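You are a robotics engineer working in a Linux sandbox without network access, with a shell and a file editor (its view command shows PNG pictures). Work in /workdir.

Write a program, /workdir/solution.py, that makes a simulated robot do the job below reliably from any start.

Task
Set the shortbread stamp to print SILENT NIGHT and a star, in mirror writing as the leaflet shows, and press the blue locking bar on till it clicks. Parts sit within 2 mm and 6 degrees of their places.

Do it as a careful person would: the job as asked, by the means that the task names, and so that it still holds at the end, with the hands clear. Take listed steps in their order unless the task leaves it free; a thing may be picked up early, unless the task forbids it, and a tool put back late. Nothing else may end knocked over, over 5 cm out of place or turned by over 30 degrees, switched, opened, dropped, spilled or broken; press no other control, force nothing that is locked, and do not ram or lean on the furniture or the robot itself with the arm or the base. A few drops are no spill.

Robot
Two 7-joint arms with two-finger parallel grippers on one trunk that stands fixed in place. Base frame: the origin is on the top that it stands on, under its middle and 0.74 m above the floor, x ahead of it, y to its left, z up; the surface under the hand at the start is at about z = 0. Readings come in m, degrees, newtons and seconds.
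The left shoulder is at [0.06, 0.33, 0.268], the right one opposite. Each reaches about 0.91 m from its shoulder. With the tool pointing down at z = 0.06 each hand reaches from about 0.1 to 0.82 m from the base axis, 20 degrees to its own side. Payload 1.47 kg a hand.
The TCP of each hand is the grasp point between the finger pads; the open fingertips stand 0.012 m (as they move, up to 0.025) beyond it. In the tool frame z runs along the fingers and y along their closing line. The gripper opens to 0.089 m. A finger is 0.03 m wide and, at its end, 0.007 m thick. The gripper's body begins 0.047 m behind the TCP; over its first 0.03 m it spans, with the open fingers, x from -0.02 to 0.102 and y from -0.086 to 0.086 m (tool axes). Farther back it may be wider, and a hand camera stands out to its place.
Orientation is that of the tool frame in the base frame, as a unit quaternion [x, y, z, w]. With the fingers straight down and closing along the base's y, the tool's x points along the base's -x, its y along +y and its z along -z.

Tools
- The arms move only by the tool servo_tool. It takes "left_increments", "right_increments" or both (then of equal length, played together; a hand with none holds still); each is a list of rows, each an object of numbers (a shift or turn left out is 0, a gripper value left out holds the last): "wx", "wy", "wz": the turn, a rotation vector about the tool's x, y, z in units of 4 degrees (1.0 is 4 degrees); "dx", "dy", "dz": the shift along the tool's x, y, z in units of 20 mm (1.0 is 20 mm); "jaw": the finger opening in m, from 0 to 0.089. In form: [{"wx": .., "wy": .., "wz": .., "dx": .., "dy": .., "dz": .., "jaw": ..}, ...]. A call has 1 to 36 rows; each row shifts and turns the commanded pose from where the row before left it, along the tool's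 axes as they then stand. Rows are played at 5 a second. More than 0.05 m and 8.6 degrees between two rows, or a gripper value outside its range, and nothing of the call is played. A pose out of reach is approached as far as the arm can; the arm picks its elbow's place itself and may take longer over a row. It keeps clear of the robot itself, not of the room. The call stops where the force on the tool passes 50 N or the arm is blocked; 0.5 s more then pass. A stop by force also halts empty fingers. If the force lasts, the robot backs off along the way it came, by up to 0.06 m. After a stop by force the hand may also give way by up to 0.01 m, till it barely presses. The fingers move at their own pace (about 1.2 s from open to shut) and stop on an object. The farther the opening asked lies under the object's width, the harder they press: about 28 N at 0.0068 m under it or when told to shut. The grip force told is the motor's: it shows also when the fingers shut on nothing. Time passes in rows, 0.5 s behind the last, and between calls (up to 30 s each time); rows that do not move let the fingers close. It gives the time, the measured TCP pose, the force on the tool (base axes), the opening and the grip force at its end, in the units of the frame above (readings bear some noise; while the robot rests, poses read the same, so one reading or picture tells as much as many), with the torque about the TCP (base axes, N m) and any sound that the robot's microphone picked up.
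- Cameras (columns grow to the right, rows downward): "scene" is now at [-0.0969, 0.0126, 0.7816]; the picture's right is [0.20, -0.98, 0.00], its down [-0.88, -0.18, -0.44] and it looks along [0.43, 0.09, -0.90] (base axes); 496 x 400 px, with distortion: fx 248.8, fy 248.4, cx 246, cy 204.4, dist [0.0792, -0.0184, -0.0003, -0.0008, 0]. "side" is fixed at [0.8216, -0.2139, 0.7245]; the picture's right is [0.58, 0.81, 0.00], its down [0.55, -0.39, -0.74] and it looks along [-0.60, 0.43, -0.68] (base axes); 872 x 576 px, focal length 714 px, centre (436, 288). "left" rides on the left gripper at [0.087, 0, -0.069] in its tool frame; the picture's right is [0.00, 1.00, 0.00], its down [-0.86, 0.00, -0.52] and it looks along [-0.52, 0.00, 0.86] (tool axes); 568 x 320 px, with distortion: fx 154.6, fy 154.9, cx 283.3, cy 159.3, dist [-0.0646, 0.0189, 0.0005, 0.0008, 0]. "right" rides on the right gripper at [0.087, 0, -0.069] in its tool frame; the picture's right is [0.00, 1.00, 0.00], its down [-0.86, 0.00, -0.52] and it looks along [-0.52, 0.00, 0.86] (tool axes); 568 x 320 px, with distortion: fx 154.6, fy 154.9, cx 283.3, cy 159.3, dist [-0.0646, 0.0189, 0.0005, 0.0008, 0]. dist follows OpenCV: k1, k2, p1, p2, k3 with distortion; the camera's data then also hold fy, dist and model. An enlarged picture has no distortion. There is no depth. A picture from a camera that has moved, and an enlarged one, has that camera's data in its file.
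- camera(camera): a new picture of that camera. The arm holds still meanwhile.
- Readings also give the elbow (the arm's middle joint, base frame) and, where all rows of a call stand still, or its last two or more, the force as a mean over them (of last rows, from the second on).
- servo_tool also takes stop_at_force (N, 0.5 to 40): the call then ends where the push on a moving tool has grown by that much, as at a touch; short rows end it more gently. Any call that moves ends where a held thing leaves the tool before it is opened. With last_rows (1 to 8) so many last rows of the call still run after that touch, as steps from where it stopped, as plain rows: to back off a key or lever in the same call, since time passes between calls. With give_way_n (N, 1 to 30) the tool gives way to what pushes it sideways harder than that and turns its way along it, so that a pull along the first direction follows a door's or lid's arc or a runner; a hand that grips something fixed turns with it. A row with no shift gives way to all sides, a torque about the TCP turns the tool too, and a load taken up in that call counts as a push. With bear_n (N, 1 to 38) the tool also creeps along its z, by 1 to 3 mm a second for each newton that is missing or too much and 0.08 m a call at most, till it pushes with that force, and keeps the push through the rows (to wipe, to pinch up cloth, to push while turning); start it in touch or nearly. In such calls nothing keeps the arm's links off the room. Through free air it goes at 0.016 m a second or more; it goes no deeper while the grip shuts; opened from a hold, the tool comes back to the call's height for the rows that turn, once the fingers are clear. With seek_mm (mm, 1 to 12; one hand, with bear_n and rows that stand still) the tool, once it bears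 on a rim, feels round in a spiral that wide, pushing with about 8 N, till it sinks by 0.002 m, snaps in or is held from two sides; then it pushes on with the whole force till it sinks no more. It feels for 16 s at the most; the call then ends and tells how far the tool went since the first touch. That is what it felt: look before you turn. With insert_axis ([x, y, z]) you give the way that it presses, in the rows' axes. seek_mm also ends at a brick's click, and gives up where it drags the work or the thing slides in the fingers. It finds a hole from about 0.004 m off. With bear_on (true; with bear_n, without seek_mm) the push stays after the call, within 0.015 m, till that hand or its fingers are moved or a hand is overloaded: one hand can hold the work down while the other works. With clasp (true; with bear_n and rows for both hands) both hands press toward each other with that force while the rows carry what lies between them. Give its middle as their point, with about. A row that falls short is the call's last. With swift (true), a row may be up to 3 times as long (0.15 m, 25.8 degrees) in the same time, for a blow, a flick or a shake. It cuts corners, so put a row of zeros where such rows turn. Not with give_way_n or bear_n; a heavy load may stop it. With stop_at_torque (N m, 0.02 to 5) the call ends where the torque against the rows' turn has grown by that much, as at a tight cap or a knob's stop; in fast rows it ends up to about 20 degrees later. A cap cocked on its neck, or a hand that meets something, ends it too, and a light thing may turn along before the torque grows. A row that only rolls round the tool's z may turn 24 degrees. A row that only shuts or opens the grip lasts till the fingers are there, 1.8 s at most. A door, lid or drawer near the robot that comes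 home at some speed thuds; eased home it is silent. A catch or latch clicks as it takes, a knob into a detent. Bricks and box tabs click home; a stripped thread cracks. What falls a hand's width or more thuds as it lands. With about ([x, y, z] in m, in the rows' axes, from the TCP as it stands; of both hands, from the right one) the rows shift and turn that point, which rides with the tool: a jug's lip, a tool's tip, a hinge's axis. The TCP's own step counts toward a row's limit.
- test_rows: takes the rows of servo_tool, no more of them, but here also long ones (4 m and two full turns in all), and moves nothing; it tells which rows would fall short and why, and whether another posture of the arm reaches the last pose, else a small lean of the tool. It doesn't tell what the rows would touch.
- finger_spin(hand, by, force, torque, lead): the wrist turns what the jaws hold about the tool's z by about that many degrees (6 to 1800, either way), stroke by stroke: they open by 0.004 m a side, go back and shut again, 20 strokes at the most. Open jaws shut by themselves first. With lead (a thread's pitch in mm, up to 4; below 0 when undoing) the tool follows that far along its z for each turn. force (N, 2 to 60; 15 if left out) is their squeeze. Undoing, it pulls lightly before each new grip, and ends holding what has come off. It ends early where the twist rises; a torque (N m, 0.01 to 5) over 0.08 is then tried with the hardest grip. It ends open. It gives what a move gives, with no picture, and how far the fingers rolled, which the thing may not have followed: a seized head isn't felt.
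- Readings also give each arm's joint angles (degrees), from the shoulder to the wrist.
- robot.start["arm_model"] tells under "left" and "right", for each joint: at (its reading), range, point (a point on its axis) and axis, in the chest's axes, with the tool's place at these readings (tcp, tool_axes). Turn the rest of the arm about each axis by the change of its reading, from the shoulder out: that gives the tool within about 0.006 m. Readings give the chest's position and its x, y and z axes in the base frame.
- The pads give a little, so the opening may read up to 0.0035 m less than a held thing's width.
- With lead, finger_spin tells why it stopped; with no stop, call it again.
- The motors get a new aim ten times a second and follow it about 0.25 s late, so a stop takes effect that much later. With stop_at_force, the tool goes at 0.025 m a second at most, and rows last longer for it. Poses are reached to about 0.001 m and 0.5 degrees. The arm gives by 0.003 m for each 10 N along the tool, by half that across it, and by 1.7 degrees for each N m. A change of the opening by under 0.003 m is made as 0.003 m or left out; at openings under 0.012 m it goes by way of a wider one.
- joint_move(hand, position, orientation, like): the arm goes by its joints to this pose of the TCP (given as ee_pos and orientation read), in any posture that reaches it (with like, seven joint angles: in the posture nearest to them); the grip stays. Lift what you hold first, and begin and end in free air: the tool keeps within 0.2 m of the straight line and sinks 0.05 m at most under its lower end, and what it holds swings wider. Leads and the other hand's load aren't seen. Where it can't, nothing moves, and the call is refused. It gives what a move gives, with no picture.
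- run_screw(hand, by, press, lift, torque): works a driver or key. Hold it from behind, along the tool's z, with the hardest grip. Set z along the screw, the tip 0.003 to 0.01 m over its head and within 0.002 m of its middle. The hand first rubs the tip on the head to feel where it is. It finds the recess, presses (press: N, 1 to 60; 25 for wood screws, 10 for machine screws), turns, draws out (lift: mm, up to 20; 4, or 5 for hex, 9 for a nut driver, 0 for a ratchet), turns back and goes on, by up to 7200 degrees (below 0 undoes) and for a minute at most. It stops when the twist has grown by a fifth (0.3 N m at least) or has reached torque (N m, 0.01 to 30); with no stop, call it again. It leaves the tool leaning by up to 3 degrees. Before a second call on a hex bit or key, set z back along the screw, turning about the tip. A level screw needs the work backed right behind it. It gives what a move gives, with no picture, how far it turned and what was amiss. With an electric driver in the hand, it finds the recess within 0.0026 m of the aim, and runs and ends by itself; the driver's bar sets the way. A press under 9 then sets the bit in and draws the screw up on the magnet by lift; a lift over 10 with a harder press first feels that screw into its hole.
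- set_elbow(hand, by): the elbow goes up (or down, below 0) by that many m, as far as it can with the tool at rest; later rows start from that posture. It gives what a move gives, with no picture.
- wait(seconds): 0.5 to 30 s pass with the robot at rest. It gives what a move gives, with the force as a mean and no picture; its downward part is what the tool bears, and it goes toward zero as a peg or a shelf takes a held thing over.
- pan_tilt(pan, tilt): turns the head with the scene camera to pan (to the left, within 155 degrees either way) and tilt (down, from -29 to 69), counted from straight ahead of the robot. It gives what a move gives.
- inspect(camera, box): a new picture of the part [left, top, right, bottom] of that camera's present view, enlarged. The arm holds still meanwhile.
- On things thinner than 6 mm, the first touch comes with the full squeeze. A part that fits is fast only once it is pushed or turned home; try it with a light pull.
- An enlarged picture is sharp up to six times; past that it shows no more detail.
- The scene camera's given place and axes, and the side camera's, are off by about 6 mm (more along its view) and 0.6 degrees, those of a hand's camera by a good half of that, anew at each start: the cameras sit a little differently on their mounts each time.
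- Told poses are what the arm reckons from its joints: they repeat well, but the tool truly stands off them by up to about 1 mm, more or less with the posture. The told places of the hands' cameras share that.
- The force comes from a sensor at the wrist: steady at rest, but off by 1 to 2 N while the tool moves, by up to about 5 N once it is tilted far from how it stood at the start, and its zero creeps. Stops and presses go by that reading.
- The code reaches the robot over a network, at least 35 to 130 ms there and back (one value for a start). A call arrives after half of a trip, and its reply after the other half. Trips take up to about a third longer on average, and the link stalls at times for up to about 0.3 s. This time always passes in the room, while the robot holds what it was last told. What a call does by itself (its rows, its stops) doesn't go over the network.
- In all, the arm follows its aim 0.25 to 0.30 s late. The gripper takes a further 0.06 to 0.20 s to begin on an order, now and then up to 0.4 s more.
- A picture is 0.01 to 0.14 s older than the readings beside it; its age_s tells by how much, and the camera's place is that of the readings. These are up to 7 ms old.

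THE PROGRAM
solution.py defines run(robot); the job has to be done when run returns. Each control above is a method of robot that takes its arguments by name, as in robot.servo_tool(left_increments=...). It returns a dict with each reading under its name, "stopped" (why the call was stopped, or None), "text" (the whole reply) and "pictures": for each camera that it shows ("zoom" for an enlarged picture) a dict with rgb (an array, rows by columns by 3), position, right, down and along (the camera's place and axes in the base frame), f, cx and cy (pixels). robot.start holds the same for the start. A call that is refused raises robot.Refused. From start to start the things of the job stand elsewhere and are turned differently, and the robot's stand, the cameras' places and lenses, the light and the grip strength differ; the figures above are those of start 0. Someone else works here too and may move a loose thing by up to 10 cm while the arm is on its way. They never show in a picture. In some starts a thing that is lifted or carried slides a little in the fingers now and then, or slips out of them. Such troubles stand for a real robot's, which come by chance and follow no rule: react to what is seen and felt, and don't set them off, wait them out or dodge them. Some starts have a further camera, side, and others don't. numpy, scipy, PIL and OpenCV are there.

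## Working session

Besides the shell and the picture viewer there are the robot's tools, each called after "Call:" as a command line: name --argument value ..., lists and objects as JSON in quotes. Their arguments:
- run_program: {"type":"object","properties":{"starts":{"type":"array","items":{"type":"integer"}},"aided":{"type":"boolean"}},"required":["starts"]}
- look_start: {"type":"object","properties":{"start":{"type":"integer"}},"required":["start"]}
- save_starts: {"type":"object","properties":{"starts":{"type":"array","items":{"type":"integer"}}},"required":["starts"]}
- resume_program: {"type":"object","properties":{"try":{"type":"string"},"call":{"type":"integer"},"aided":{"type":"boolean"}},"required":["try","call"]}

Start 0 reads:
time_s: 0.0
left_ee_pos: [0.4037, 0.4976, 0.3161]
left_orientation: [0.0, 1.0, 0.0, 0.0]
left_ft_force: [0.0, 0.0, 0.0]
left_moment: [0.0, 0.0, 0.0]
left_finger_gap: 0.0888
left_gripper_force: 0.0
left_joint angles: [-59.1, -21.6, 27.5, 121.2, 10.0, 78.4, 144.7]
left_elbow: [0.0479, 0.2619, 0.5578]
right_ee_pos: [0.3892, 0.0408, 0.3564]
right_orientation: [0.0, 1.0, 0.0, 0.0]
right_ft_force: [0.0, 0.0, 0.0]
right_moment: [0.0, 0.0, 0.0]
right_finger_gap: 0.0888
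right_gripper_force: 0.0
right_joint angles: [44.8, 3.8, 3.8, 91.4, -0.2, 84.8, -131.4]
right_elbow: [0.1081, -0.277, 0.557]
chest position: [-0.0001, -0.0, 0.268]
chest axes: [[1.0, -0.0002, 0.0], [0.0002, 1.0, 0.0], [0.0, 0.0, 1.0]]
head pan, tilt: [11.3, 64.1]
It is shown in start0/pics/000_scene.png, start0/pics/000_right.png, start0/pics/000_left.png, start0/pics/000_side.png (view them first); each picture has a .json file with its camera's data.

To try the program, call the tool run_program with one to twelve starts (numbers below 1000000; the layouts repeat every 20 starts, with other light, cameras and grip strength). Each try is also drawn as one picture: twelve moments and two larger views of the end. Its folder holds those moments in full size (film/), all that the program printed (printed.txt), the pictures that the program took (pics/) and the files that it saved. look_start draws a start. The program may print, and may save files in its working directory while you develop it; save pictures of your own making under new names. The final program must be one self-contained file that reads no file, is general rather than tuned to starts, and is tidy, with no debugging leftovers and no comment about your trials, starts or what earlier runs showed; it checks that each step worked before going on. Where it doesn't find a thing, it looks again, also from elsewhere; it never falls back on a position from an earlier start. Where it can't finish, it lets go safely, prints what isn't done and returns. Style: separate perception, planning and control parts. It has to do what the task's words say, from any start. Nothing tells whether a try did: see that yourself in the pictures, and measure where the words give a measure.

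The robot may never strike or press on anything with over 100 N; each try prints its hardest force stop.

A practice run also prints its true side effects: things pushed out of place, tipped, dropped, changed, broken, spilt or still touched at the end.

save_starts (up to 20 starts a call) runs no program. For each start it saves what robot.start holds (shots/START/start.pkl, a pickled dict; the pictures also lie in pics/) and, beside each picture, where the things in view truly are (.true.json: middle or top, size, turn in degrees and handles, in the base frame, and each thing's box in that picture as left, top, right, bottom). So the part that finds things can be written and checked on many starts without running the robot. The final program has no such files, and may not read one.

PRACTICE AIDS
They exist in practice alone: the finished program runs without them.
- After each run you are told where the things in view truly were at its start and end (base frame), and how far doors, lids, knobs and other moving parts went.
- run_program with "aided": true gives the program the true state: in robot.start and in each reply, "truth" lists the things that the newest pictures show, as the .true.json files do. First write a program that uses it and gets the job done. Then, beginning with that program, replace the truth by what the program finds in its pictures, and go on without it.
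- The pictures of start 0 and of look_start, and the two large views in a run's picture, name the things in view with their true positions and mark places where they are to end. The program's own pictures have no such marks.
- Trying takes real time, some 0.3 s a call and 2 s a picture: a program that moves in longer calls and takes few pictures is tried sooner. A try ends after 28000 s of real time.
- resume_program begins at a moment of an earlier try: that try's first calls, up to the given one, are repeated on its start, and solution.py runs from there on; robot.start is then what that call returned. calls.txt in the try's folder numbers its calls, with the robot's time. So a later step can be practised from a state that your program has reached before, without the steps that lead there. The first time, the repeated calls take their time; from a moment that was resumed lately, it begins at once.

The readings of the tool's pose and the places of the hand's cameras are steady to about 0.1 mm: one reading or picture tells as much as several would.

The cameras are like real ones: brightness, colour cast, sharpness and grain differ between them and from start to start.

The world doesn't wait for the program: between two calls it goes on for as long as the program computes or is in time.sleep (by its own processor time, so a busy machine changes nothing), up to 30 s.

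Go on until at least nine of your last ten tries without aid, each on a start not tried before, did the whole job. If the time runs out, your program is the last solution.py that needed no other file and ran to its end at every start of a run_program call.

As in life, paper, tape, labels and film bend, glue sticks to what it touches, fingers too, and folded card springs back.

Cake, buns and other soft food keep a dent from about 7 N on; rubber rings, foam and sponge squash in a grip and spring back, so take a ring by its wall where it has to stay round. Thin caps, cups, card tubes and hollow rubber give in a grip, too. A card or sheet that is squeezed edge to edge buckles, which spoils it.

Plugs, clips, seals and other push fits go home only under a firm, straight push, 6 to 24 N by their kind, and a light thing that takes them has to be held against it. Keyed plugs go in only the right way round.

```bash
cd /workdir; ls -laR . | head -50; for f in start0/pics/*.json; do echo $f; cat $f; echo; done; nproc; free -g; python3 -c "import cv2, scipy, numpy; print(cv2.__version__, scipy.__version__, numpy.__version__)"
```

```text
.:
total 16
drwxr-xr-x  4 agent agent 4096 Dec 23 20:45 .
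drwxr-xr-x 22 root  root  4096 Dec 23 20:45 ..
drwxr-xr-x  2 agent agent 4096 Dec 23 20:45 pics
drwxr-xr-x  3 agent agent 4096 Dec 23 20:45 start0

./pics:
total 8
drwxr-xr-x 2 agent agent 4096 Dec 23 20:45 .
drwxr-xr-x 4 agent agent 4096 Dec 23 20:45 ..

./start0:
total 12
drwxr-xr-x 3 agent agent 4096 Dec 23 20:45 .
drwxr-xr-x 4 agent agent 4096 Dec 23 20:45 ..
drwxr-xr-x 2 agent agent 4096 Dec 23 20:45 pics

./start0/pics:
total 1528
drwxr-xr-x 2 agent agent   4096 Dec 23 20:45 .
drwxr-xr-x 3 agent agent   4096 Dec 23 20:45 ..
-rw-r--r-- 1 agent agent    270 Jan  1  1970 000_left.json
-rw-r--r-- 1 agent agent 242252 Jan  1  1970 000_left.png
-rw-r--r-- 1 agent agent    268 Jan  1  1970 000_right.json
-rw-r--r-- 1 agent agent 260143 Jan  1  1970 000_right.png
-rw-r--r-- 1 agent agent    279 Jan  1  1970 000_scene.json
-rw-r--r-- 1 agent agent 260540 Jan  1  1970 000_scene.png
-rw-r--r-- 1 agent agent    196 Jan  1  1970 000_side.json
-rw-r--r-- 1 agent agent 769475 Jan  1  1970 000_side.png
start0/pics/000_left.json
{"position": [0.3168, 0.4971, 0.3854], "right": [-0.0008, 1.0, -0.0016], "down": [0.856, 0.0015, 0.517], "along": [0.517, -0.001, -0.856], "f": 154.6, "cx": 283.3, "cy": 159.3, "fy": 154.9, "dist": [-0.0646, 0.0189, 0.0005, 0.0008, 0], "model": "radial", "age_s": 0.073}
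start0/pics/000_right.json
{"position": [0.302, 0.0408, 0.4263], "right": [-0.0012, 1.0, -0.0001], "down": [0.856, 0.001, 0.517], "along": [0.517, 0.0005, -0.856], "f": 154.6, "cx": 283.3, "cy": 159.3, "fy": 154.9, "dist": [-0.0646, 0.0189, 0.0005, 0.0008, 0], "model": "radial", "age_s": 0.077}
start0/pics/000_scene.json
{"position": [-0.0969, 0.0126, 0.7816], "right": [0.1954, -0.9807, 0.0], "down": [-0.8825, -0.1758, -0.4362], "along": [0.4278, 0.0852, -0.8999], "f": 248.8, "cx": 246.0, "cy": 204.4, "fy": 248.4, "dist": [0.0792, -0.0184, -0.0003, -0.0008, 0], "model": "radial", "age_s": 0.066}
start0/pics/000_side.json
{"position": [0.8216, -0.2139, 0.7245], "right": [0.58, 0.8146, 0.0], "down": [0.5508, -0.3922, -0.7368], "along": [-0.6002, 0.4273, -0.6761], "f": 713.8, "cx": 436.0, "cy": 288.0, "age_s": 0.086}
2
               total        used        free      shared  buff/cache   available
Mem:               3           0           3           0           0           3
Swap:              0           0           0
4.12.0 1.16.1 2.3.5
```

View /workdir/start0/pics/000_scene.png

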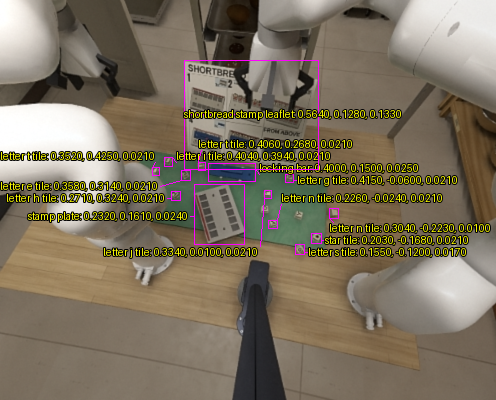

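View /workdir/start0/pics/000_right.png

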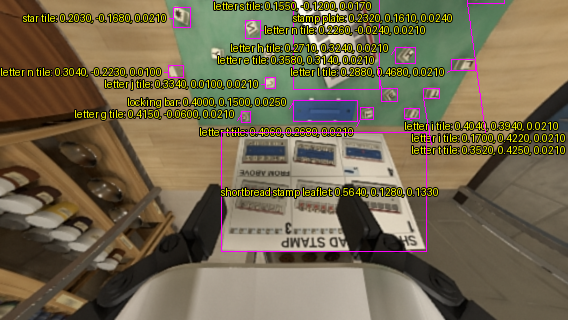

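View /workdir/start0/pics/000_left.png

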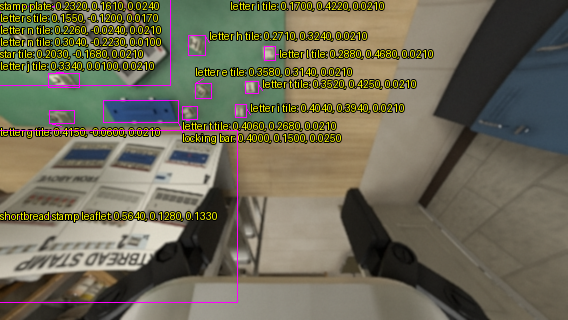

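View /workdir/start0/pics/000_side.png

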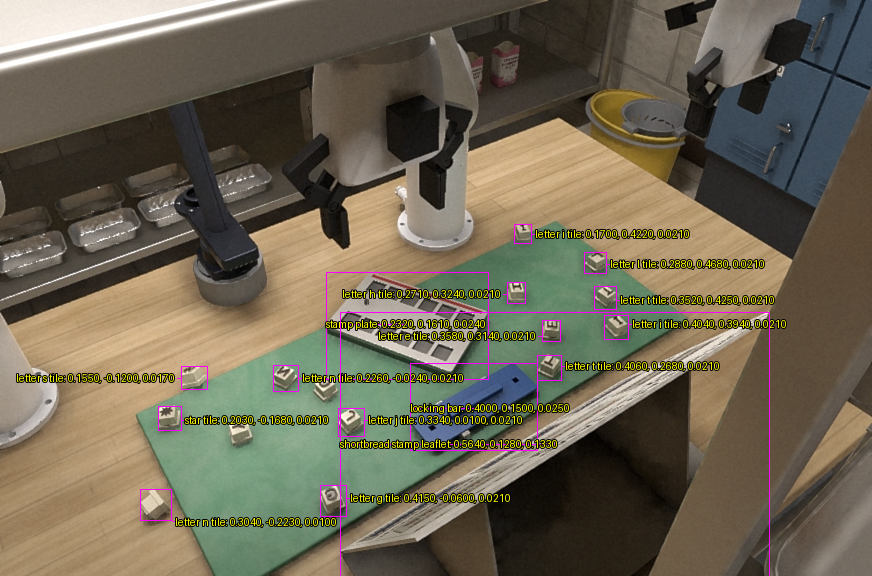

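Call:
save_starts --starts '[0,1,2,3,4,5,6,7,8,9,10,11,12,13,14,15,16,17,18,19]'

```text
shots/0: start.pkl, pics/000_scene.true.json, pics/000_right.true.json, pics/000_left.true.json, pics/000_side.true.json
shots/1: start.pkl, pics/000_scene.true.json, pics/000_right.true.json, pics/000_left.true.json, pics/000_side.true.json
shots/2: start.pkl, pics/000_scene.true.json, pics/000_right.true.json, pics/000_left.true.json, pics/000_side.true.json
shots/3: start.pkl, pics/000_scene.true.json, pics/000_right.true.json, pics/000_left.true.json, pics/000_side.true.json
shots/4: start.pkl, pics/000_scene.true.json, pics/000_right.true.json, pics/000_left.true.json, pics/000_side.true.json
shots/5: start.pkl, pics/000_scene.true.json, pics/000_right.true.json, pics/000_left.true.json, pics/000_side.true.json
shots/6: start.pkl, pics/000_scene.true.json, pics/000_right.true.json, pics/000_left.true.json, pics/000_side.true.json
shots/7: start.pkl, pics/000_scene.true.json, pics/000_right.true.json, pics/000_left.true.json, pics/000_side.true.json
shots/8: start.pkl, pics/000_scene.true.json, pics/000_right.true.json, pics/000_left.true.json, pics/000_side.true.json
shots/9: start.pkl, pics/000_scene.true.json, pics/000_right.true.json, pics/000_left.true.json, pics/000_side.true.json
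shots/10: start.pkl, pics/000_scene.true.json, pics/000_right.true.json, pics/000_left.true.json, pics/000_side.true.json
shots/11: start.pkl, pics/000_scene.true.json, pics/000_right.true.json, pics/000_left.true.json, pics/000_side.true.json
shots/12: start.pkl, pics/000_scene.true.json, pics/000_right.true.json, pics/000_left.true.json, pics/000_side.true.json
shots/13: start.pkl, pics/000_scene.true.json, pics/000_right.true.json, pics/000_left.true.json, pics/000_side.true.json
shots/14: start.pkl, pics/000_scene.true.json, pics/000_right.true.json, pics/000_left.true.json, pics/000_side.true.json
shots/15: start.pkl, pics/000_scene.true.json, pics/000_right.true.json, pics/000_left.true.json, pics/000_side.true.json
shots/16: start.pkl, pics/000_scene.true.json, pics/000_right.true.json, pics/000_left.true.json, pics/000_side.true.json
shots/17: start.pkl, pics/000_scene.true.json, pics/000_right.true.json, pics/000_left.true.json, pics/000_side.true.json
shots/18: start.pkl, pics/000_scene.true.json, pics/000_right.true.json, pics/000_left.true.json, pics/000_side.true.json
shots/19: start.pkl, pics/000_scene.true.json, pics/000_right.true.json, pics/000_left.true.json, pics/000_side.true.json
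```

```bash
cd /workdir; ls -R shots | head -40; cat shots/0/pics/*side*.true.json; python3 -c "
import pickle
d=pickle.load(open('shots/0/start.pkl','rb'))
for k,v in d.items():
    if k!='pictures': print(k, v)
"
```

```text
shots:
0
1
10
11
12
13
14
15
16
17
18
19
2
3
4
5
6
7
8
9

shots/0:
pics
start.pkl

shots/0/pics:
000_left.json
000_left.png
000_left.true.json
000_right.json
000_right.png
000_right.true.json
000_scene.json
000_scene.png
000_scene.true.json
000_side.json
000_side.png
000_side.true.json

{"time_s": 0.0, "things": [{"name": "stamp plate", "centre": [0.232, 0.161, 0.024], "size": [0.19, 0.124, 0.027], "yaw": 29.0, "tilt": 0, "foot_top_z": [0.01, 0.037], "box": [326, 272, 488, 379]}, {"name": "letter s tile", "centre": [0.155, -0.12, 0.017], "size": [0.022, 0.024, 0.022], "yaw": 133.0, "tilt": 31, "foot_top_z": [-0.001, 0.035], "box": [181, 366, 207, 389]}, {"name": "letter i tile", "centre": [0.404, 0.394, 0.021], "size": [0.022, 0.024, 0.022], "yaw": -97.0, "tilt": 0, "foot_top_z": [0.01, 0.032], "box": [604, 315, 628, 339]}, {"name": "letter l tile", "centre": [0.288, 0.468, 0.021], "size": [0.022, 0.024, 0.022], "yaw": -179.0, "tilt": 0, "foot_top_z": [0.01, 0.032], "box": [584, 252, 606, 273]}, {"name": "letter e tile", "centre": [0.358, 0.314, 0.021], "size": [0.022, 0.024, 0.022], "yaw": -42.0, "tilt": 0, "foot_top_z": [0.01, 0.032], "box": [542, 320, 560, 341]}, {"name": "letter n tile", "centre": [0.226, -0.024, 0.021], "size": [0.022, 0.024, 0.022], "yaw": 26.0, "tilt": 0, "foot_top_z": [0.01, 0.032], "box": [273, 365, 298, 391]}, {"name": "letter t tile", "centre": [0.406, 0.268, 0.021], "size": [0.022, 0.024, 0.022], "yaw": -159.0, "tilt": 0, "foot_top_z": [0.01, 0.032], "box": [537, 355, 561, 380]}, {"name": "letter n tile", "centre": [0.304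, -0.223, 0.01], "size": [0.022, 0.024, 0.022], "yaw": 99.0, "tilt": 99, "foot_top_z": [-0.003, 0.023], "box": [140, 489, 171, 520]}, {"name": "letter i tile", "centre": [0.17, 0.422, 0.021], "size": [0.022, 0.024, 0.022], "yaw": 64.0, "tilt": 0, "foot_top_z": [0.01, 0.032], "box": [514, 224, 531, 243]}, {"name": "letter g tile", "centre": [0.415, -0.06, 0.021], "size": [0.022, 0.024, 0.022], "yaw": 81.0, "tilt": 0, "foot_top_z": [0.01, 0.032], "box": [320, 485, 346, 516]}, {"name": "letter h tile", "centre": [0.271, 0.324, 0.021], "size": [0.022, 0.024, 0.022], "yaw": -120.0, "tilt": 0, "foot_top_z": [0.01, 0.032], "box": [507, 282, 525, 303]}, {"name": "letter t tile", "centre": [0.352, 0.425, 0.021], "size": [0.022, 0.024, 0.022], "yaw": -86.0, "tilt": 0, "foot_top_z": [0.01, 0.032], "box": [594, 286, 616, 309]}, {"name": "star tile", "centre": [0.203, -0.168, 0.021], "size": [0.022, 0.024, 0.022], "yaw": -25.0, "tilt": 0, "foot_top_z": [0.01, 0.032], "box": [158, 406, 181, 430]}, {"name": "locking bar", "centre": [0.4, 0.15, 0.025], "size": [0.164, 0.051, 0.014], "yaw": -90.0, "tilt": 0, "foot_top_z": [0.018, 0.032], "box": [410, 363, 537, 450]}, {"name": "shortbread stamp leaflet", "centre": [0.564, 0.128, 0.133], "size": [0.42, 0.193, 0.265], "yaw": -91.0, "tilt": 0, "foot_top_z": [0.0, 0.265], "box": [340, 312, 769, 576]}, {"name": "letter j tile", "centre": [0.334, 0.01, 0.021], "size": [0.022, 0.024, 0.022], "yaw": -175.0, "tilt": 0, "foot_top_z": [0.01, 0.032], "box": [338, 408, 364, 436]}]}stopped None
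text time_s: 0.0
left_ee_pos: [0.4037, 0.4976, 0.3161]
left_orientation: [0.0, 1.0, 0.0, 0.0]
left_ft_force: [0.0, 0.0, 0.0]
left_moment: [0.0, 0.0, 0.0]
left_finger_gap: 0.0888
left_gripper_force: 0.0
left_joint angles: [-59.1, -21.6, 27.5, 121.2, 10.0, 78.4, 144.7]
left_elbow: [0.0479, 0.2619, 0.5578]
right_ee_pos: [0.3892, 0.0408, 0.3564]
right_orientation: [0.0, 1.0, 0.0, 0.0]
right_ft_force: [0.0, 0.0, 0.0]
right_moment: [0.0, 0.0, 0.0]
right_finger_gap: 0.0888
right_gripper_force: 0.0
right_joint angles: [44.8, 3.8, 3.8, 91.4, -0.2, 84.8, -131.4]
right_elbow: [0.1081, -0.277, 0.557]
chest position: [-0.0001, -0.0, 0.268]
chest axes: [[1.0, -0.0002, 0.0], [0.0002, 1.0, 0.0], [0.0, 0.0, 1.0]]
head pan, tilt: [11.3, 64.1]
time_s 0.0
left_ee_pos [0.4037, 0.4976, 0.3161]
left_orientation [0.0, 1.0, 0.0, 0.0]
left_ft_force [0.0, 0.0, 0.0]
left_moment [0.0, 0.0, 0.0]
left_finger_gap 0.0888
left_gripper_force 0.0
left_joint angles [-59.1, -21.6, 27.5, 121.2, 10.0, 78.4, 144.7]
left_elbow [0.0479, 0.2619, 0.5578]
right_ee_pos [0.3892, 0.0408, 0.3564]
right_orientation [0.0, 1.0, 0.0, 0.0]
right_ft_force [0.0, 0.0, 0.0]
right_moment [0.0, 0.0, 0.0]
right_finger_gap 0.0888
right_gripper_force 0.0
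right_joint angles [44.8, 3.8, 3.8, 91.4, -0.2, 84.8, -131.4]
right_elbow [0.1081, -0.277, 0.557]
chest position [-0.0001, -0.0, 0.268]
chest axes [[1.0, -0.0002, 0.0], [0.0002, 1.0, 0.0], [0.0, 0.0, 1.0]]
head pan, tilt [11.3, 64.1]
arm_model {'left': {'at': [-59.11, -21.6, 27.52, 121.21, 10.03, 78.36, 144.68], 'range': [[-175.0, 175.0], [-116.0, 118.0], [-175.0, 175.0], [-3.0, 181.0], [-175.0, 175.0], [-95.0, 178.0], [-175.0, 175.0]], 'point': [[0.06, 0.33, 0.0], [0.06, 0.33, 0.0], [0.0046, 0.2374, 0.2725], [0.0477, 0.2621, 0.2896], [0.3418, 0.4539, 0.295], [0.3418, 0.4539, 0.295], [0.4037, 0.4978, 0.1979]], 'axis': [[0.0, 0.0, -1.0], [-0.8581, 0.5134, 0.0], [0.189, 0.3159, -0.9298], [-0.5405, 0.824, 0.1701], [-0.7991, -0.566, 0.2026], [-0.5781, 0.816, -0.0005], [0.0003, 0.0008, 1.0]], 'slides': [False, False, False, False, False, False, False], 'tcp': [0.4037, 0.4977, 0.0481], 'tool_axes': [[-1.0, 0.0, 0.0003], [0.0, 1.0, -0.0008], [-0.0003, -0.0008, -1.0]]}, 'right': {'at': [44.78, 3.81, 3.8, 91.39, -0.22, 84.81, -131.43], 'range': [[-175.0, 175.0], [-116.0, 118.0], [-175.0, 175.0], [-3.0, 181.0], [-175.0, 175.0], [-95.0, 178.0], [-175.0, 175.0]], 'point': [[0.06, -0.33, 0.0], [0.06, -0.33, 0.0], [0.0738, -0.3163, 0.2924], [0.1085, -0.277, 0.2889], [0.3389, -0.0161, 0.3351], [0.3389, -0.0161, 0.3351], [0.3892, 0.0409, 0.2381]], 'axis': [[0.0, 0.0, 1.0], [-0.7044, 0.7098, 0.0], [0.0472, 0.0468, 0.9978], [-0.7498, 0.6616, 0.0044], [0.6586, 0.747, -0.0905], [-0.75, 0.6614, 0.0006], [-0.0005, 0.0005, -1.0]], 'slides': [False, False, False, False, False, False, False], 'tcp': [0.3891, 0.041, 0.0883], 'tool_axes': [[-1.0, -0.0004, 0.0005], [-0.0004, 1.0, 0.0005], [-0.0005, 0.0005, -1.0]]}}
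```

```bash
cd /workdir; python3 -c "
import json,glob
for s in range(20):
    T={}
    for f in glob.glob(f'shots/{s}/pics/*.true.json'):
        for t in json.load(open(f))['things']:
            T[(t['name'],tuple(t['centre']))]=t
    print('==',s,len(T))
    for k,t in sorted(T.items()):
        print('  ',t['name'],t['centre'],t['size'],t['yaw'],t['tilt'],t['foot_top_z'], {a:b for a,b in t.items() if a not in ('name','centre','size','yaw','tilt','foot_top_z','box')} or '')
" | head -330
```

```text
== 0 16
   letter e tile [0.358, 0.314, 0.021] [0.022, 0.024, 0.022] -42.0 0 [0.01, 0.032] 
   letter g tile [0.415, -0.06, 0.021] [0.022, 0.024, 0.022] 81.0 0 [0.01, 0.032] 
   letter h tile [0.271, 0.324, 0.021] [0.022, 0.024, 0.022] -120.0 0 [0.01, 0.032] 
   letter i tile [0.17, 0.422, 0.021] [0.022, 0.024, 0.022] 64.0 0 [0.01, 0.032] 
   letter i tile [0.404, 0.394, 0.021] [0.022, 0.024, 0.022] -97.0 0 [0.01, 0.032] 
   letter j tile [0.334, 0.01, 0.021] [0.022, 0.024, 0.022] -175.0 0 [0.01, 0.032] 
   letter l tile [0.288, 0.468, 0.021] [0.022, 0.024, 0.022] -179.0 0 [0.01, 0.032] 
   letter n tile [0.226, -0.024, 0.021] [0.022, 0.024, 0.022] 26.0 0 [0.01, 0.032] 
   letter n tile [0.304, -0.223, 0.01] [0.022, 0.024, 0.022] 99.0 99 [-0.003, 0.023] 
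   letter s tile [0.155, -0.12, 0.017] [0.022, 0.024, 0.022] 133.0 31 [-0.001, 0.035] 
   letter t tile [0.352, 0.425, 0.021] [0.022, 0.024, 0.022] -86.0 0 [0.01, 0.032] 
   letter t tile [0.406, 0.268, 0.021] [0.022, 0.024, 0.022] -159.0 0 [0.01, 0.032] 
   locking bar [0.4, 0.15, 0.025] [0.164, 0.051, 0.014] -90.0 0 [0.018, 0.032] 
   shortbread stamp leaflet [0.564, 0.128, 0.133] [0.42, 0.193, 0.265] -91.0 0 [0.0, 0.265] 
   stamp plate [0.232, 0.161, 0.024] [0.19, 0.124, 0.027] 29.0 0 [0.01, 0.037] 
   star tile [0.203, -0.168, 0.021] [0.022, 0.024, 0.022] -25.0 0 [0.01, 0.032] 
== 1 16
   letter e tile [0.413, 0.159, 0.021] [0.022, 0.024, 0.022] -136.0 0 [0.01, 0.032] 
   letter g tile [0.388, -0.224, 0.021] [0.022, 0.024, 0.022] -10.0 0 [0.01, 0.032] 
   letter h tile [0.217, 0.158, 0.021] [0.022, 0.024, 0.022] -116.0 0 [0.01, 0.032] 
   letter i tile [0.274, 0.2, 0.021] [0.022, 0.024, 0.022] -171.0 0 [0.01, 0.032] 
   letter i tile [0.343, 0.2, 0.021] [0.022, 0.024, 0.022] 125.0 0 [0.01, 0.032] 
   letter j tile [0.327, -0.198, 0.021] [0.022, 0.024, 0.022] -177.0 0 [0.01, 0.032] 
   letter l tile [0.293, 0.252, 0.021] [0.022, 0.024, 0.022] 36.0 0 [0.01, 0.032] 
   letter n tile [0.19, -0.251, 0.021] [0.022, 0.024, 0.022] 72.0 0 [0.01, 0.032] 
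   letter n tile [0.237, -0.373, 0.021] [0.022, 0.024, 0.022] -162.0 0 [0.01, 0.032] 
   letter s tile [0.376, -0.385, 0.021] [0.022, 0.024, 0.022] 21.0 0 [0.01, 0.032] 
   letter t tile [0.248, 0.11, 0.021] [0.022, 0.024, 0.022] 144.0 0 [0.01, 0.032] 
   letter t tile [0.348, 0.097, 0.021] [0.022, 0.024, 0.022] -18.0 0 [0.01, 0.032] 
   locking bar [0.396, -0.059, 0.025] [0.164, 0.051, 0.014] -91.0 0 [0.018, 0.032] 
   shortbread stamp leaflet [0.562, -0.094, 0.133] [0.42, 0.193, 0.265] -90.0 0 [0.0, 0.265] 
   stamp plate [0.237, -0.055, 0.024] [0.19, 0.124, 0.027] -133.0 0 [0.01, 0.037] 
   star tile [0.386, -0.326, 0.021] [0.022, 0.024, 0.022] 10.0 0 [0.01, 0.032] 
== 2 16
   letter e tile [0.401, 0.262, 0.021] [0.022, 0.024, 0.022] -11.0 0 [0.01, 0.032] 
   letter g tile [0.303, -0.164, 0.021] [0.022, 0.024, 0.022] -96.0 0 [0.01, 0.032] 
   letter h tile [0.316, 0.292, 0.021] [0.022, 0.024, 0.022] -79.0 0 [0.01, 0.032] 
   letter i tile [0.224, 0.312, 0.021] [0.022, 0.024, 0.022] -111.0 0 [0.01, 0.032] 
   letter i tile [0.34, 0.361, 0.021] [0.022, 0.024, 0.022] 170.0 0 [0.01, 0.032] 
   letter j tile [0.334, -0.09, 0.021] [0.022, 0.024, 0.022] -175.0 0 [0.01, 0.032] 
   letter l tile [0.248, 0.18, 0.021] [0.022, 0.024, 0.022] 67.0 0 [0.01, 0.032] 
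   letter n tile [0.257, -0.161, 0.021] [0.022, 0.024, 0.022] 31.0 0 [0.01, 0.032] 
   letter n tile [0.271, -0.269, 0.021] [0.022, 0.024, 0.022] 137.0 0 [0.01, 0.032] 
   letter s tile [0.132, -0.17, 0.011] [0.022, 0.024, 0.022] 79.0 102 [-0.003, 0.025] 
   letter t tile [0.171, -0.037, 0.021] [0.022, 0.024, 0.022] 122.0 0 [0.01, 0.032] 
   letter t tile [0.383, -0.068, 0.021] [0.022, 0.024, 0.022] 21.0 0 [0.01, 0.032] 
   letter y tile [0.272, -0.206, 0.021] [0.022, 0.024, 0.022] -10.0 0 [0.01, 0.032] 
   locking bar [0.411, 0.13, 0.022] [0.164, 0.051, 0.014] 76.0 4 [0.01, 0.034] 
   stamp plate [0.265, 0.05, 0.024] [0.19, 0.124, 0.027] -90.0 0 [0.01, 0.037] 
   star tile [0.392, -0.205, 0.021] [0.022, 0.024, 0.022] 55.0 0 [0.01, 0.032] 
== 3 16
   letter e tile [0.415, 0.241, 0.021] [0.022, 0.024, 0.022] -126.0 0 [0.01, 0.032] 
   letter g tile [0.43, -0.086, 0.021] [0.022, 0.024, 0.022] -12.0 0 [0.01, 0.032] 
   letter h tile [0.336, 0.376, 0.021] [0.022, 0.024, 0.022] 105.0 0 [0.01, 0.032] 
   letter i tile [0.176, 0.302, 0.021] [0.022, 0.024, 0.022] -164.0 0 [0.01, 0.032] 
   letter i tile [0.317, 0.296, 0.021] [0.022, 0.024, 0.022] -34.0 0 [0.01, 0.032] 
   letter j tile [0.33, -0.088, 0.021] [0.022, 0.024, 0.022] -177.0 0 [0.01, 0.032] 
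   letter l tile [0.262, 0.191, 0.021] [0.022, 0.024, 0.022] 62.0 0 [0.01, 0.032] 
   letter n tile [0.374, -0.19, 0.021] [0.022, 0.024, 0.022] 175.0 0 [0.01, 0.032] 
   letter n tile [0.424, -0.229, 0.021] [0.022, 0.024, 0.022] -79.0 0 [0.01, 0.032] 
   letter s tile [0.148, -0.118, 0.015] [0.022, 0.024, 0.022] -87.0 37 [-0.001, 0.031] 
   letter t tile [0.275, 0.388, 0.021] [0.022, 0.024, 0.022] -108.0 0 [0.01, 0.032] 
   letter t tile [0.406, 0.165, 0.021] [0.022, 0.024, 0.022] 98.0 0 [0.01, 0.032] 
   locking bar [0.4, 0.051, 0.025] [0.164, 0.051, 0.014] -91.0 0 [0.018, 0.032] 
   shortbread stamp leaflet [0.578, -0.026, 0.133] [0.42, 0.193, 0.265] -89.0 0 [0.0, 0.265] 
   stamp plate [0.244, 0.012, 0.024] [0.19, 0.124, 0.027] 4.0 0 [0.01, 0.037] 
   star tile [0.227, -0.125, 0.021] [0.022, 0.024, 0.022] 171.0 0 [0.01, 0.032] 
== 4 16
   letter e tile [0.391, 0.173, 0.021] [0.022, 0.024, 0.022] 62.0 0 [0.01, 0.032] 
   letter g tile [0.315, -0.046, 0.021] [0.022, 0.024, 0.022] 141.0 0 [0.01, 0.032] 
   letter h tile [0.241, 0.416, 0.015] [0.022, 0.024, 0.022] -13.0 29 [-0.001, 0.03] 
   letter i tile [0.282, 0.354, 0.021] [0.022, 0.024, 0.022] 13.0 0 [0.01, 0.032] 
   letter i tile [0.387, 0.279, 0.021] [0.022, 0.024, 0.022] -137.0 0 [0.01, 0.032] 
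   letter j tile [0.334, -0.09, 0.021] [0.022, 0.024, 0.022] -175.0 0 [0.01, 0.032] 
   letter l tile [0.219, 0.177, 0.021] [0.022, 0.024, 0.022] 11.0 0 [0.01, 0.032] 
   letter n tile [0.296, -0.277, 0.021] [0.022, 0.024, 0.022] -113.0 0 [0.01, 0.032] 
   letter n tile [0.37, -0.199, 0.021] [0.022, 0.024, 0.022] 86.0 0 [0.01, 0.032] 
   letter s tile [0.349, -0.247, 0.021] [0.022, 0.024, 0.022] 171.0 0 [0.01, 0.032] 
   letter t tile [0.277, 0.294, 0.021] [0.022, 0.024, 0.022] -28.0 0 [0.01, 0.032] 
   letter t tile [0.384, 0.119, 0.021] [0.022, 0.024, 0.022] -176.0 0 [0.01, 0.032] 
   locking bar [0.407, -0.057, 0.021] [0.164, 0.051, 0.014] 103.0 3 [0.01, 0.032] 
   shortbread stamp leaflet [0.579, 0.043, 0.133] [0.42, 0.193, 0.265] -90.0 0 [0.0, 0.265] 
   stamp plate [0.223, 0.073, 0.024] [0.19, 0.124, 0.027] -173.0 0 [0.01, 0.037] 
   star tile [0.13, -0.135, 0.01] [0.022, 0.024, 0.022] -17.0 99 [-0.003, 0.023] 
== 5 16
   green work board [0.306, 0.006, 0.009] [0.7, 0.28, 0.018] -90.0 0 [0.0, 0.018] 
   letter e tile [0.411, 0.17, 0.021] [0.022, 0.024, 0.022] -47.0 0 [0.01, 0.032] 
   letter g tile [0.348, -0.176, 0.021] [0.022, 0.024, 0.022] -67.0 0 [0.01, 0.032] 
   letter h tile [0.156, 0.223, 0.017] [0.022, 0.024, 0.022] 45.0 30 [-0.001, 0.034] 
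   letter i tile [0.276, 0.31, 0.021] [0.022, 0.024, 0.022] 111.0 0 [0.01, 0.032] 
   letter i tile [0.34, 0.271, 0.021] [0.022, 0.024, 0.022] -26.0 0 [0.01, 0.032] 
   letter l tile [0.15, 0.183, 0.015] [0.022, 0.024, 0.022] 65.0 30 [-0.001, 0.03] 
   letter n tile [0.337, -0.227, 0.021] [0.022, 0.024, 0.022] 54.0 0 [0.01, 0.032] 
   letter n tile [0.373, -0.339, 0.021] [0.022, 0.024, 0.022] 87.0 0 [0.01, 0.032] 
   letter s tile [0.344, -0.285, 0.021] [0.022, 0.024, 0.022] 105.0 0 [0.01, 0.032] 
   letter t tile [0.384, 0.247, 0.021] [0.022, 0.024, 0.022] -161.0 0 [0.01, 0.032] 
   letter t tile [0.417, 0.107, 0.021] [0.022, 0.024, 0.022] 50.0 0 [0.01, 0.032] 
   locking bar [0.413, -0.063, 0.023] [0.164, 0.051, 0.014] -81.0 4 [0.01, 0.035] 
   shortbread stamp leaflet [0.579, -0.024, 0.133] [0.42, 0.193, 0.265] -91.0 0 [0.0, 0.265] 
   stamp plate [0.266, 0.006, 0.024] [0.19, 0.124, 0.027] -90.0 0 [0.01, 0.037] 
   star tile [0.199, -0.298, 0.021] [0.022, 0.024, 0.022] 37.0 0 [0.01, 0.032] 
== 6 16
   letter e tile [0.387, 0.167, 0.021] [0.022, 0.024, 0.022] 1.0 0 [0.01, 0.032] 
   letter g tile [0.293, -0.254, 0.021] [0.022, 0.024, 0.022] -60.0 0 [0.01, 0.032] 
   letter h tile [0.32, 0.221, 0.021] [0.022, 0.024, 0.022] -26.0 0 [0.01, 0.032] 
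   letter i tile [0.234, 0.139, 0.021] [0.022, 0.024, 0.022] 37.0 0 [0.01, 0.032] 
   letter i tile [0.236, 0.269, 0.021] [0.022, 0.024, 0.022] 85.0 0 [0.01, 0.032] 
   letter j tile [0.313, -0.186, 0.021] [0.022, 0.024, 0.022] -177.0 0 [0.01, 0.032] 
   letter l tile [0.145, 0.215, 0.015] [0.022, 0.024, 0.022] -2.0 39 [-0.001, 0.03] 
   letter n tile [0.188, -0.371, 0.021] [0.022, 0.024, 0.022] -138.0 0 [0.01, 0.032] 
   letter n tile [0.312, -0.426, 0.01] [0.022, 0.024, 0.022] -123.0 99 [-0.003, 0.023] 
   letter s tile [0.309, -0.344, 0.021] [0.022, 0.024, 0.022] 112.0 0 [0.01, 0.032] 
   letter t tile [0.159, 0.12, 0.021] [0.022, 0.024, 0.022] 75.0 0 [0.01, 0.032] 
   letter t tile [0.33, 0.119, 0.021] [0.022, 0.024, 0.022] 88.0 0 [0.01, 0.032] 
   letter y tile [0.247, -0.3, 0.021] [0.022, 0.024, 0.022] -12.0 0 [0.01, 0.032] 
   locking bar [0.383, -0.049, 0.025] [0.164, 0.051, 0.014] -92.0 0 [0.018, 0.032] 
   stamp plate [0.248, -0.044, 0.024] [0.19, 0.124, 0.027] -92.0 0 [0.01, 0.037] 
   star tile [0.194, -0.324, 0.021] [0.022, 0.024, 0.022] -17.0 0 [0.01, 0.032] 
== 7 16
   letter e tile [0.438, 0.049, 0.021] [0.022, 0.024, 0.022] 64.0 0 [0.01, 0.032] 
   letter g tile [0.284, -0.252, 0.021] [0.022, 0.024, 0.022] 142.0 0 [0.01, 0.032] 
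   letter h tile [0.138, 0.129, 0.011] [0.022, 0.024, 0.022] -80.0 102 [-0.003, 0.025] 
   letter i tile [0.234, 0.143, 0.021] [0.022, 0.024, 0.022] 48.0 0 [0.01, 0.032] 
   letter i tile [0.385, 0.202, 0.021] [0.022, 0.024, 0.022] 12.0 0 [0.01, 0.032] 
   letter j tile [0.335, -0.194, 0.021] [0.022, 0.024, 0.022] -175.0 0 [0.01, 0.032] 
   letter l tile [0.169, 0.203, 0.021] [0.022, 0.024, 0.022] 44.0 0 [0.01, 0.032] 
   letter n tile [0.177, -0.245, 0.021] [0.022, 0.024, 0.022] 35.0 0 [0.01, 0.032] 
   letter n tile [0.272, -0.359, 0.021] [0.022, 0.024, 0.022] -84.0 0 [0.01, 0.032] 
   letter s tile [0.43, -0.304, 0.021] [0.022, 0.024, 0.022] 46.0 0 [0.01, 0.032] 
   letter t tile [0.242, 0.087, 0.021] [0.022, 0.024, 0.022] 114.0 0 [0.01, 0.032] 
   letter t tile [0.363, 0.016, 0.021] [0.022, 0.024, 0.022] -113.0 0 [0.01, 0.032] 
   letter y tile [0.273, -0.31, 0.021] [0.022, 0.024, 0.022] -10.0 0 [0.01, 0.032] 
   locking bar [0.409, -0.116, 0.023] [0.164, 0.051, 0.014] -81.0 4 [0.01, 0.036] 
   stamp plate [0.249, -0.052, 0.024] [0.19, 0.124, 0.027] -90.0 0 [0.01, 0.037] 
   star tile [0.135, -0.156, 0.011] [0.022, 0.024, 0.022] 63.0 102 [-0.003, 0.025] 
== 8 16
   letter e tile [0.417, 0.242, 0.021] [0.022, 0.024, 0.022] 125.0 0 [0.01, 0.032] 
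   letter g tile [0.295, -0.099, 0.021] [0.022, 0.024, 0.022] 40.0 0 [0.01, 0.032] 
   letter h tile [0.175, 0.368, 0.021] [0.022, 0.024, 0.022] 25.0 0 [0.01, 0.032] 
   letter i tile [0.183, 0.246, 0.021] [0.022, 0.024, 0.022] 9.0 0 [0.01, 0.032] 
   letter i tile [0.318, 0.429, 0.021] [0.022, 0.024, 0.022] 153.0 0 [0.01, 0.032] 
   letter j tile [0.334, -0.04, 0.021] [0.022, 0.024, 0.022] -175.0 0 [0.01, 0.032] 
   letter l tile [0.262, 0.354, 0.021] [0.022, 0.024, 0.022] 133.0 0 [0.01, 0.032] 
   letter n tile [0.167, -0.015, 0.021] [0.022, 0.024, 0.022] -155.0 0 [0.01, 0.032] 
   letter n tile [0.169, -0.097, 0.021] [0.022, 0.024, 0.022] 111.0 0 [0.01, 0.032] 
   letter o tile [0.272, -0.04, 0.021] [0.022, 0.024, 0.022] -172.0 0 [0.01, 0.032] 
   letter s tile [0.213, -0.196, 0.021] [0.022, 0.024, 0.022] -179.0 0 [0.01, 0.032] 
   letter t tile [0.24, 0.449, 0.021] [0.022, 0.024, 0.022] -18.0 0 [0.01, 0.032] 
   letter t tile [0.412, 0.293, 0.021] [0.022, 0.024, 0.022] -106.0 0 [0.01, 0.032] 
   locking bar [0.4, 0.1, 0.025] [0.164, 0.051, 0.014] -90.0 0 [0.018, 0.032] 
   stamp plate [0.265, 0.1, 0.024] [0.19, 0.124, 0.027] -90.0 0 [0.01, 0.037] 
   star tile [0.32, -0.148, 0.021] [0.022, 0.024, 0.022] -14.0 0 [0.01, 0.032] 
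== 9 16
   letter e tile [0.395, 0.113, 0.021] [0.022, 0.024, 0.022] 88.0 0 [0.01, 0.032] 
   letter g tile [0.294, -0.253, 0.021] [0.022, 0.024, 0.022] -18.0 0 [0.01, 0.032] 
   letter h tile [0.278, 0.241, 0.021] [0.022, 0.024, 0.022] -126.0 0 [0.01, 0.032] 
   letter i tile [0.139, 0.135, 0.011] [0.022, 0.024, 0.022] -104.0 102 [-0.003, 0.025] 
   letter i tile [0.255, 0.088, 0.021] [0.022, 0.024, 0.022] 49.0 0 [0.01, 0.032] 
   letter l tile [0.149, 0.188, 0.015] [0.022, 0.024, 0.022] 83.0 28 [-0.001, 0.03] 
   letter n tile [0.197, -0.336, 0.021] [0.022, 0.024, 0.022] 168.0 0 [0.01, 0.032] 
   letter n tile [0.443, -0.271, 0.021] [0.022, 0.024, 0.022] -51.0 0 [0.01, 0.032] 
   letter s tile [0.279, -0.39, 0.021] [0.022, 0.024, 0.022] 134.0 0 [0.01, 0.032] 
   letter t tile [0.332, 0.237, 0.021] [0.022, 0.024, 0.022] 94.0 0 [0.01, 0.032] 
   letter t tile [0.365, 0.06, 0.021] [0.022, 0.024, 0.022] -21.0 0 [0.01, 0.032] 
   locking bar [0.4, -0.05, 0.025] [0.164, 0.051, 0.014] -90.0 0 [0.018, 0.032] 
   shortbread stamp leaflet [0.57, -0.05, 0.133] [0.42, 0.193, 0.265] -90.0 0 [0.0, 0.265] 
   stamp plate [0.222, -0.072, 0.024] [0.19, 0.124, 0.027] -159.0 0 [0.01, 0.037] 
   star tile [0.194, -0.428, 0.011] [0.022, 0.024, 0.022] 170.0 102 [-0.003, 0.025] Traceback (most recent call last):
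  File "<string>", line 10, in <module>
    print('  ',t['name'],t['centre'],t['size'],t['yaw'],t['tilt'],t['foot_top_z'], {a:b for a,b in t.items() if a not in ('name','centre','size','yaw','tilt','foot_top_z','box')} or '')
                                     ~^^^^^^^^
KeyError: 'size'
```

View /workdir/shots/0/pics/000_side.png

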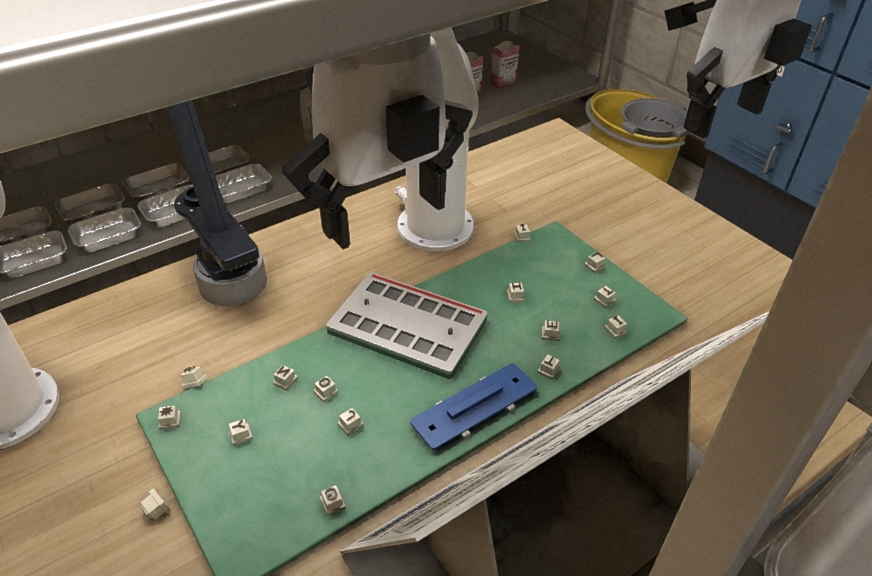

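```bash
cd /workdir; python3 -c "
import json,glob
for s in range(20):
    T={}
    for f in glob.glob(f'shots/{s}/pics/*.true.json'):
        for t in json.load(open(f))['things']:
            T[(t['name'],tuple(t.get('centre',t.get('top',[]))))]=t
    o=[]
    for k,t in sorted(T.items()):
        if 'size' not in t: o.append(str(t)); continue
        if 'tile' in t['name'] and t['tilt']==0 and abs(t['centre'][2]-0.021)<0.0005: continue
        o.append(f\"{t['name'].replace('letter ','').replace(' tile','').replace('shortbread stamp ','')} {t['centre']} y{t['yaw']:.0f} t{t['tilt']}\")
    print('==',s,len(T),' | '.join(o))
"
python3 -c "
from PIL import Image
import glob
ims=[Image.open(f'shots/{s}/pics/000_side.png').resize((581,384)) for s in range(1,13)]
W=Image.new('RGB',(581*3,384*4))
for i,m in enumerate(ims): W.paste(m,((i%3)*581,(i//3)*384))
W.save('pics/sides.png')
"
```

```text
== 0 16 n [0.304, -0.223, 0.01] y99 t99 | s [0.155, -0.12, 0.017] y133 t31 | locking bar [0.4, 0.15, 0.025] y-90 t0 | leaflet [0.564, 0.128, 0.133] y-91 t0 | stamp plate [0.232, 0.161, 0.024] y29 t0
== 1 16 locking bar [0.396, -0.059, 0.025] y-91 t0 | leaflet [0.562, -0.094, 0.133] y-90 t0 | stamp plate [0.237, -0.055, 0.024] y-133 t0
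== 2 16 s [0.132, -0.17, 0.011] y79 t102 | locking bar [0.411, 0.13, 0.022] y76 t4 | stamp plate [0.265, 0.05, 0.024] y-90 t0
== 3 16 s [0.148, -0.118, 0.015] y-87 t37 | locking bar [0.4, 0.051, 0.025] y-91 t0 | leaflet [0.578, -0.026, 0.133] y-89 t0 | stamp plate [0.244, 0.012, 0.024] y4 t0
== 4 16 h [0.241, 0.416, 0.015] y-13 t29 | locking bar [0.407, -0.057, 0.021] y103 t3 | leaflet [0.579, 0.043, 0.133] y-90 t0 | stamp plate [0.223, 0.073, 0.024] y-173 t0 | star [0.13, -0.135, 0.01] y-17 t99
== 5 16 green work board [0.306, 0.006, 0.009] y-90 t0 | h [0.156, 0.223, 0.017] y45 t30 | l [0.15, 0.183, 0.015] y65 t30 | locking bar [0.413, -0.063, 0.023] y-81 t4 | leaflet [0.579, -0.024, 0.133] y-91 t0 | stamp plate [0.266, 0.006, 0.024] y-90 t0
== 6 16 l [0.145, 0.215, 0.015] y-2 t39 | n [0.312, -0.426, 0.01] y-123 t99 | locking bar [0.383, -0.049, 0.025] y-92 t0 | stamp plate [0.248, -0.044, 0.024] y-92 t0
== 7 16 h [0.138, 0.129, 0.011] y-80 t102 | locking bar [0.409, -0.116, 0.023] y-81 t4 | stamp plate [0.249, -0.052, 0.024] y-90 t0 | star [0.135, -0.156, 0.011] y63 t102
== 8 16 locking bar [0.4, 0.1, 0.025] y-90 t0 | stamp plate [0.265, 0.1, 0.024] y-90 t0
== 9 16 i [0.139, 0.135, 0.011] y-104 t102 | l [0.149, 0.188, 0.015] y83 t28 | locking bar [0.4, -0.05, 0.025] y-90 t0 | leaflet [0.57, -0.05, 0.133] y-90 t0 | stamp plate [0.222, -0.072, 0.024] y-159 t0 | star [0.194, -0.428, 0.011] y170 t102 | {'name': 'sweet bun', 'centre': [0.857, 0.009, 0.286], 'corners': [[0.892, -0.01, 0.29], [0.876, 0.039, 0.293], [0.825, 0.032, 0.294], [0.839, -0.025, 0.286]], 'top_z': 0.307}
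== 10 16 locking bar [0.4, 0.0, 0.025] y-90 t0 | stamp plate [0.265, 0.0, 0.024] y-90 t0 | star [0.139, -0.186, 0.01] y176 t99
== 11 16 s [0.14, -0.121, 0.01] y159 t99 | locking bar [0.412, 0.159, 0.022] y80 t3 | stamp plate [0.267, 0.061, 0.024] y-90 t0
== 12 16 locking bar [0.389, 0.008, 0.025] y-90 t0 | stamp plate [0.254, 0.008, 0.024] y-90 t0
== 13 16 locking bar [0.419, 0.124, 0.025] y99 t0 | leaflet [0.576, 0.195, 0.133] y-92 t0 | stamp plate [0.263, 0.142, 0.024] y-91 t0 | star [0.138, -0.012, 0.01] y-147 t99
== 14 16 s [0.156, -0.051, 0.017] y-135 t33 | locking bar [0.4, 0.05, 0.025] y-90 t0 | leaflet [0.581, -0.004, 0.133] y-89 t0 | stamp plate [0.22, 0.118, 0.024] y-93 t0
== 15 16 i [0.25, 0.426, 0.01] y75 t99 | locking bar [0.4, 0.05, 0.025] y-90 t0 | leaflet [0.573, 0.118, 0.133] y-93 t0 | stamp plate [0.222, 0.05, 0.024] y150 t0
== 16 16 h [0.233, 0.319, 0.015] y-93 t42 | t [0.132, 0.127, 0.01] y-14 t99 | locking bar [0.4, -0.042, 0.025] y-89 t0 | leaflet [0.579, -0.004, 0.133] y-91 t0 | stamp plate [0.221, -0.061, 0.024] y176 t0
== 17 16 e [0.471, 0.146, 0.011] y-94 t102 | locking bar [0.4, 0.0, 0.025] y-90 t0 | leaflet [0.578, 0.026, 0.133] y-91 t0 | stamp plate [0.252, 0.002, 0.024] y3 t0
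== 18 16 locking bar [0.4, -0.05, 0.025] y-90 t0 | leaflet [0.567, 0.02, 0.133] y-90 t0 | stamp plate [0.224, -0.057, 0.024] y151 t0
== 19 16 i [0.133, -0.067, 0.01] y-177 t99 | locking bar [0.4, 0.048, 0.025] y-91 t0 | leaflet [0.584, 0.051, 0.133] y-89 t0 | stamp plate [0.265, 0.05, 0.024] y-91 t0
```

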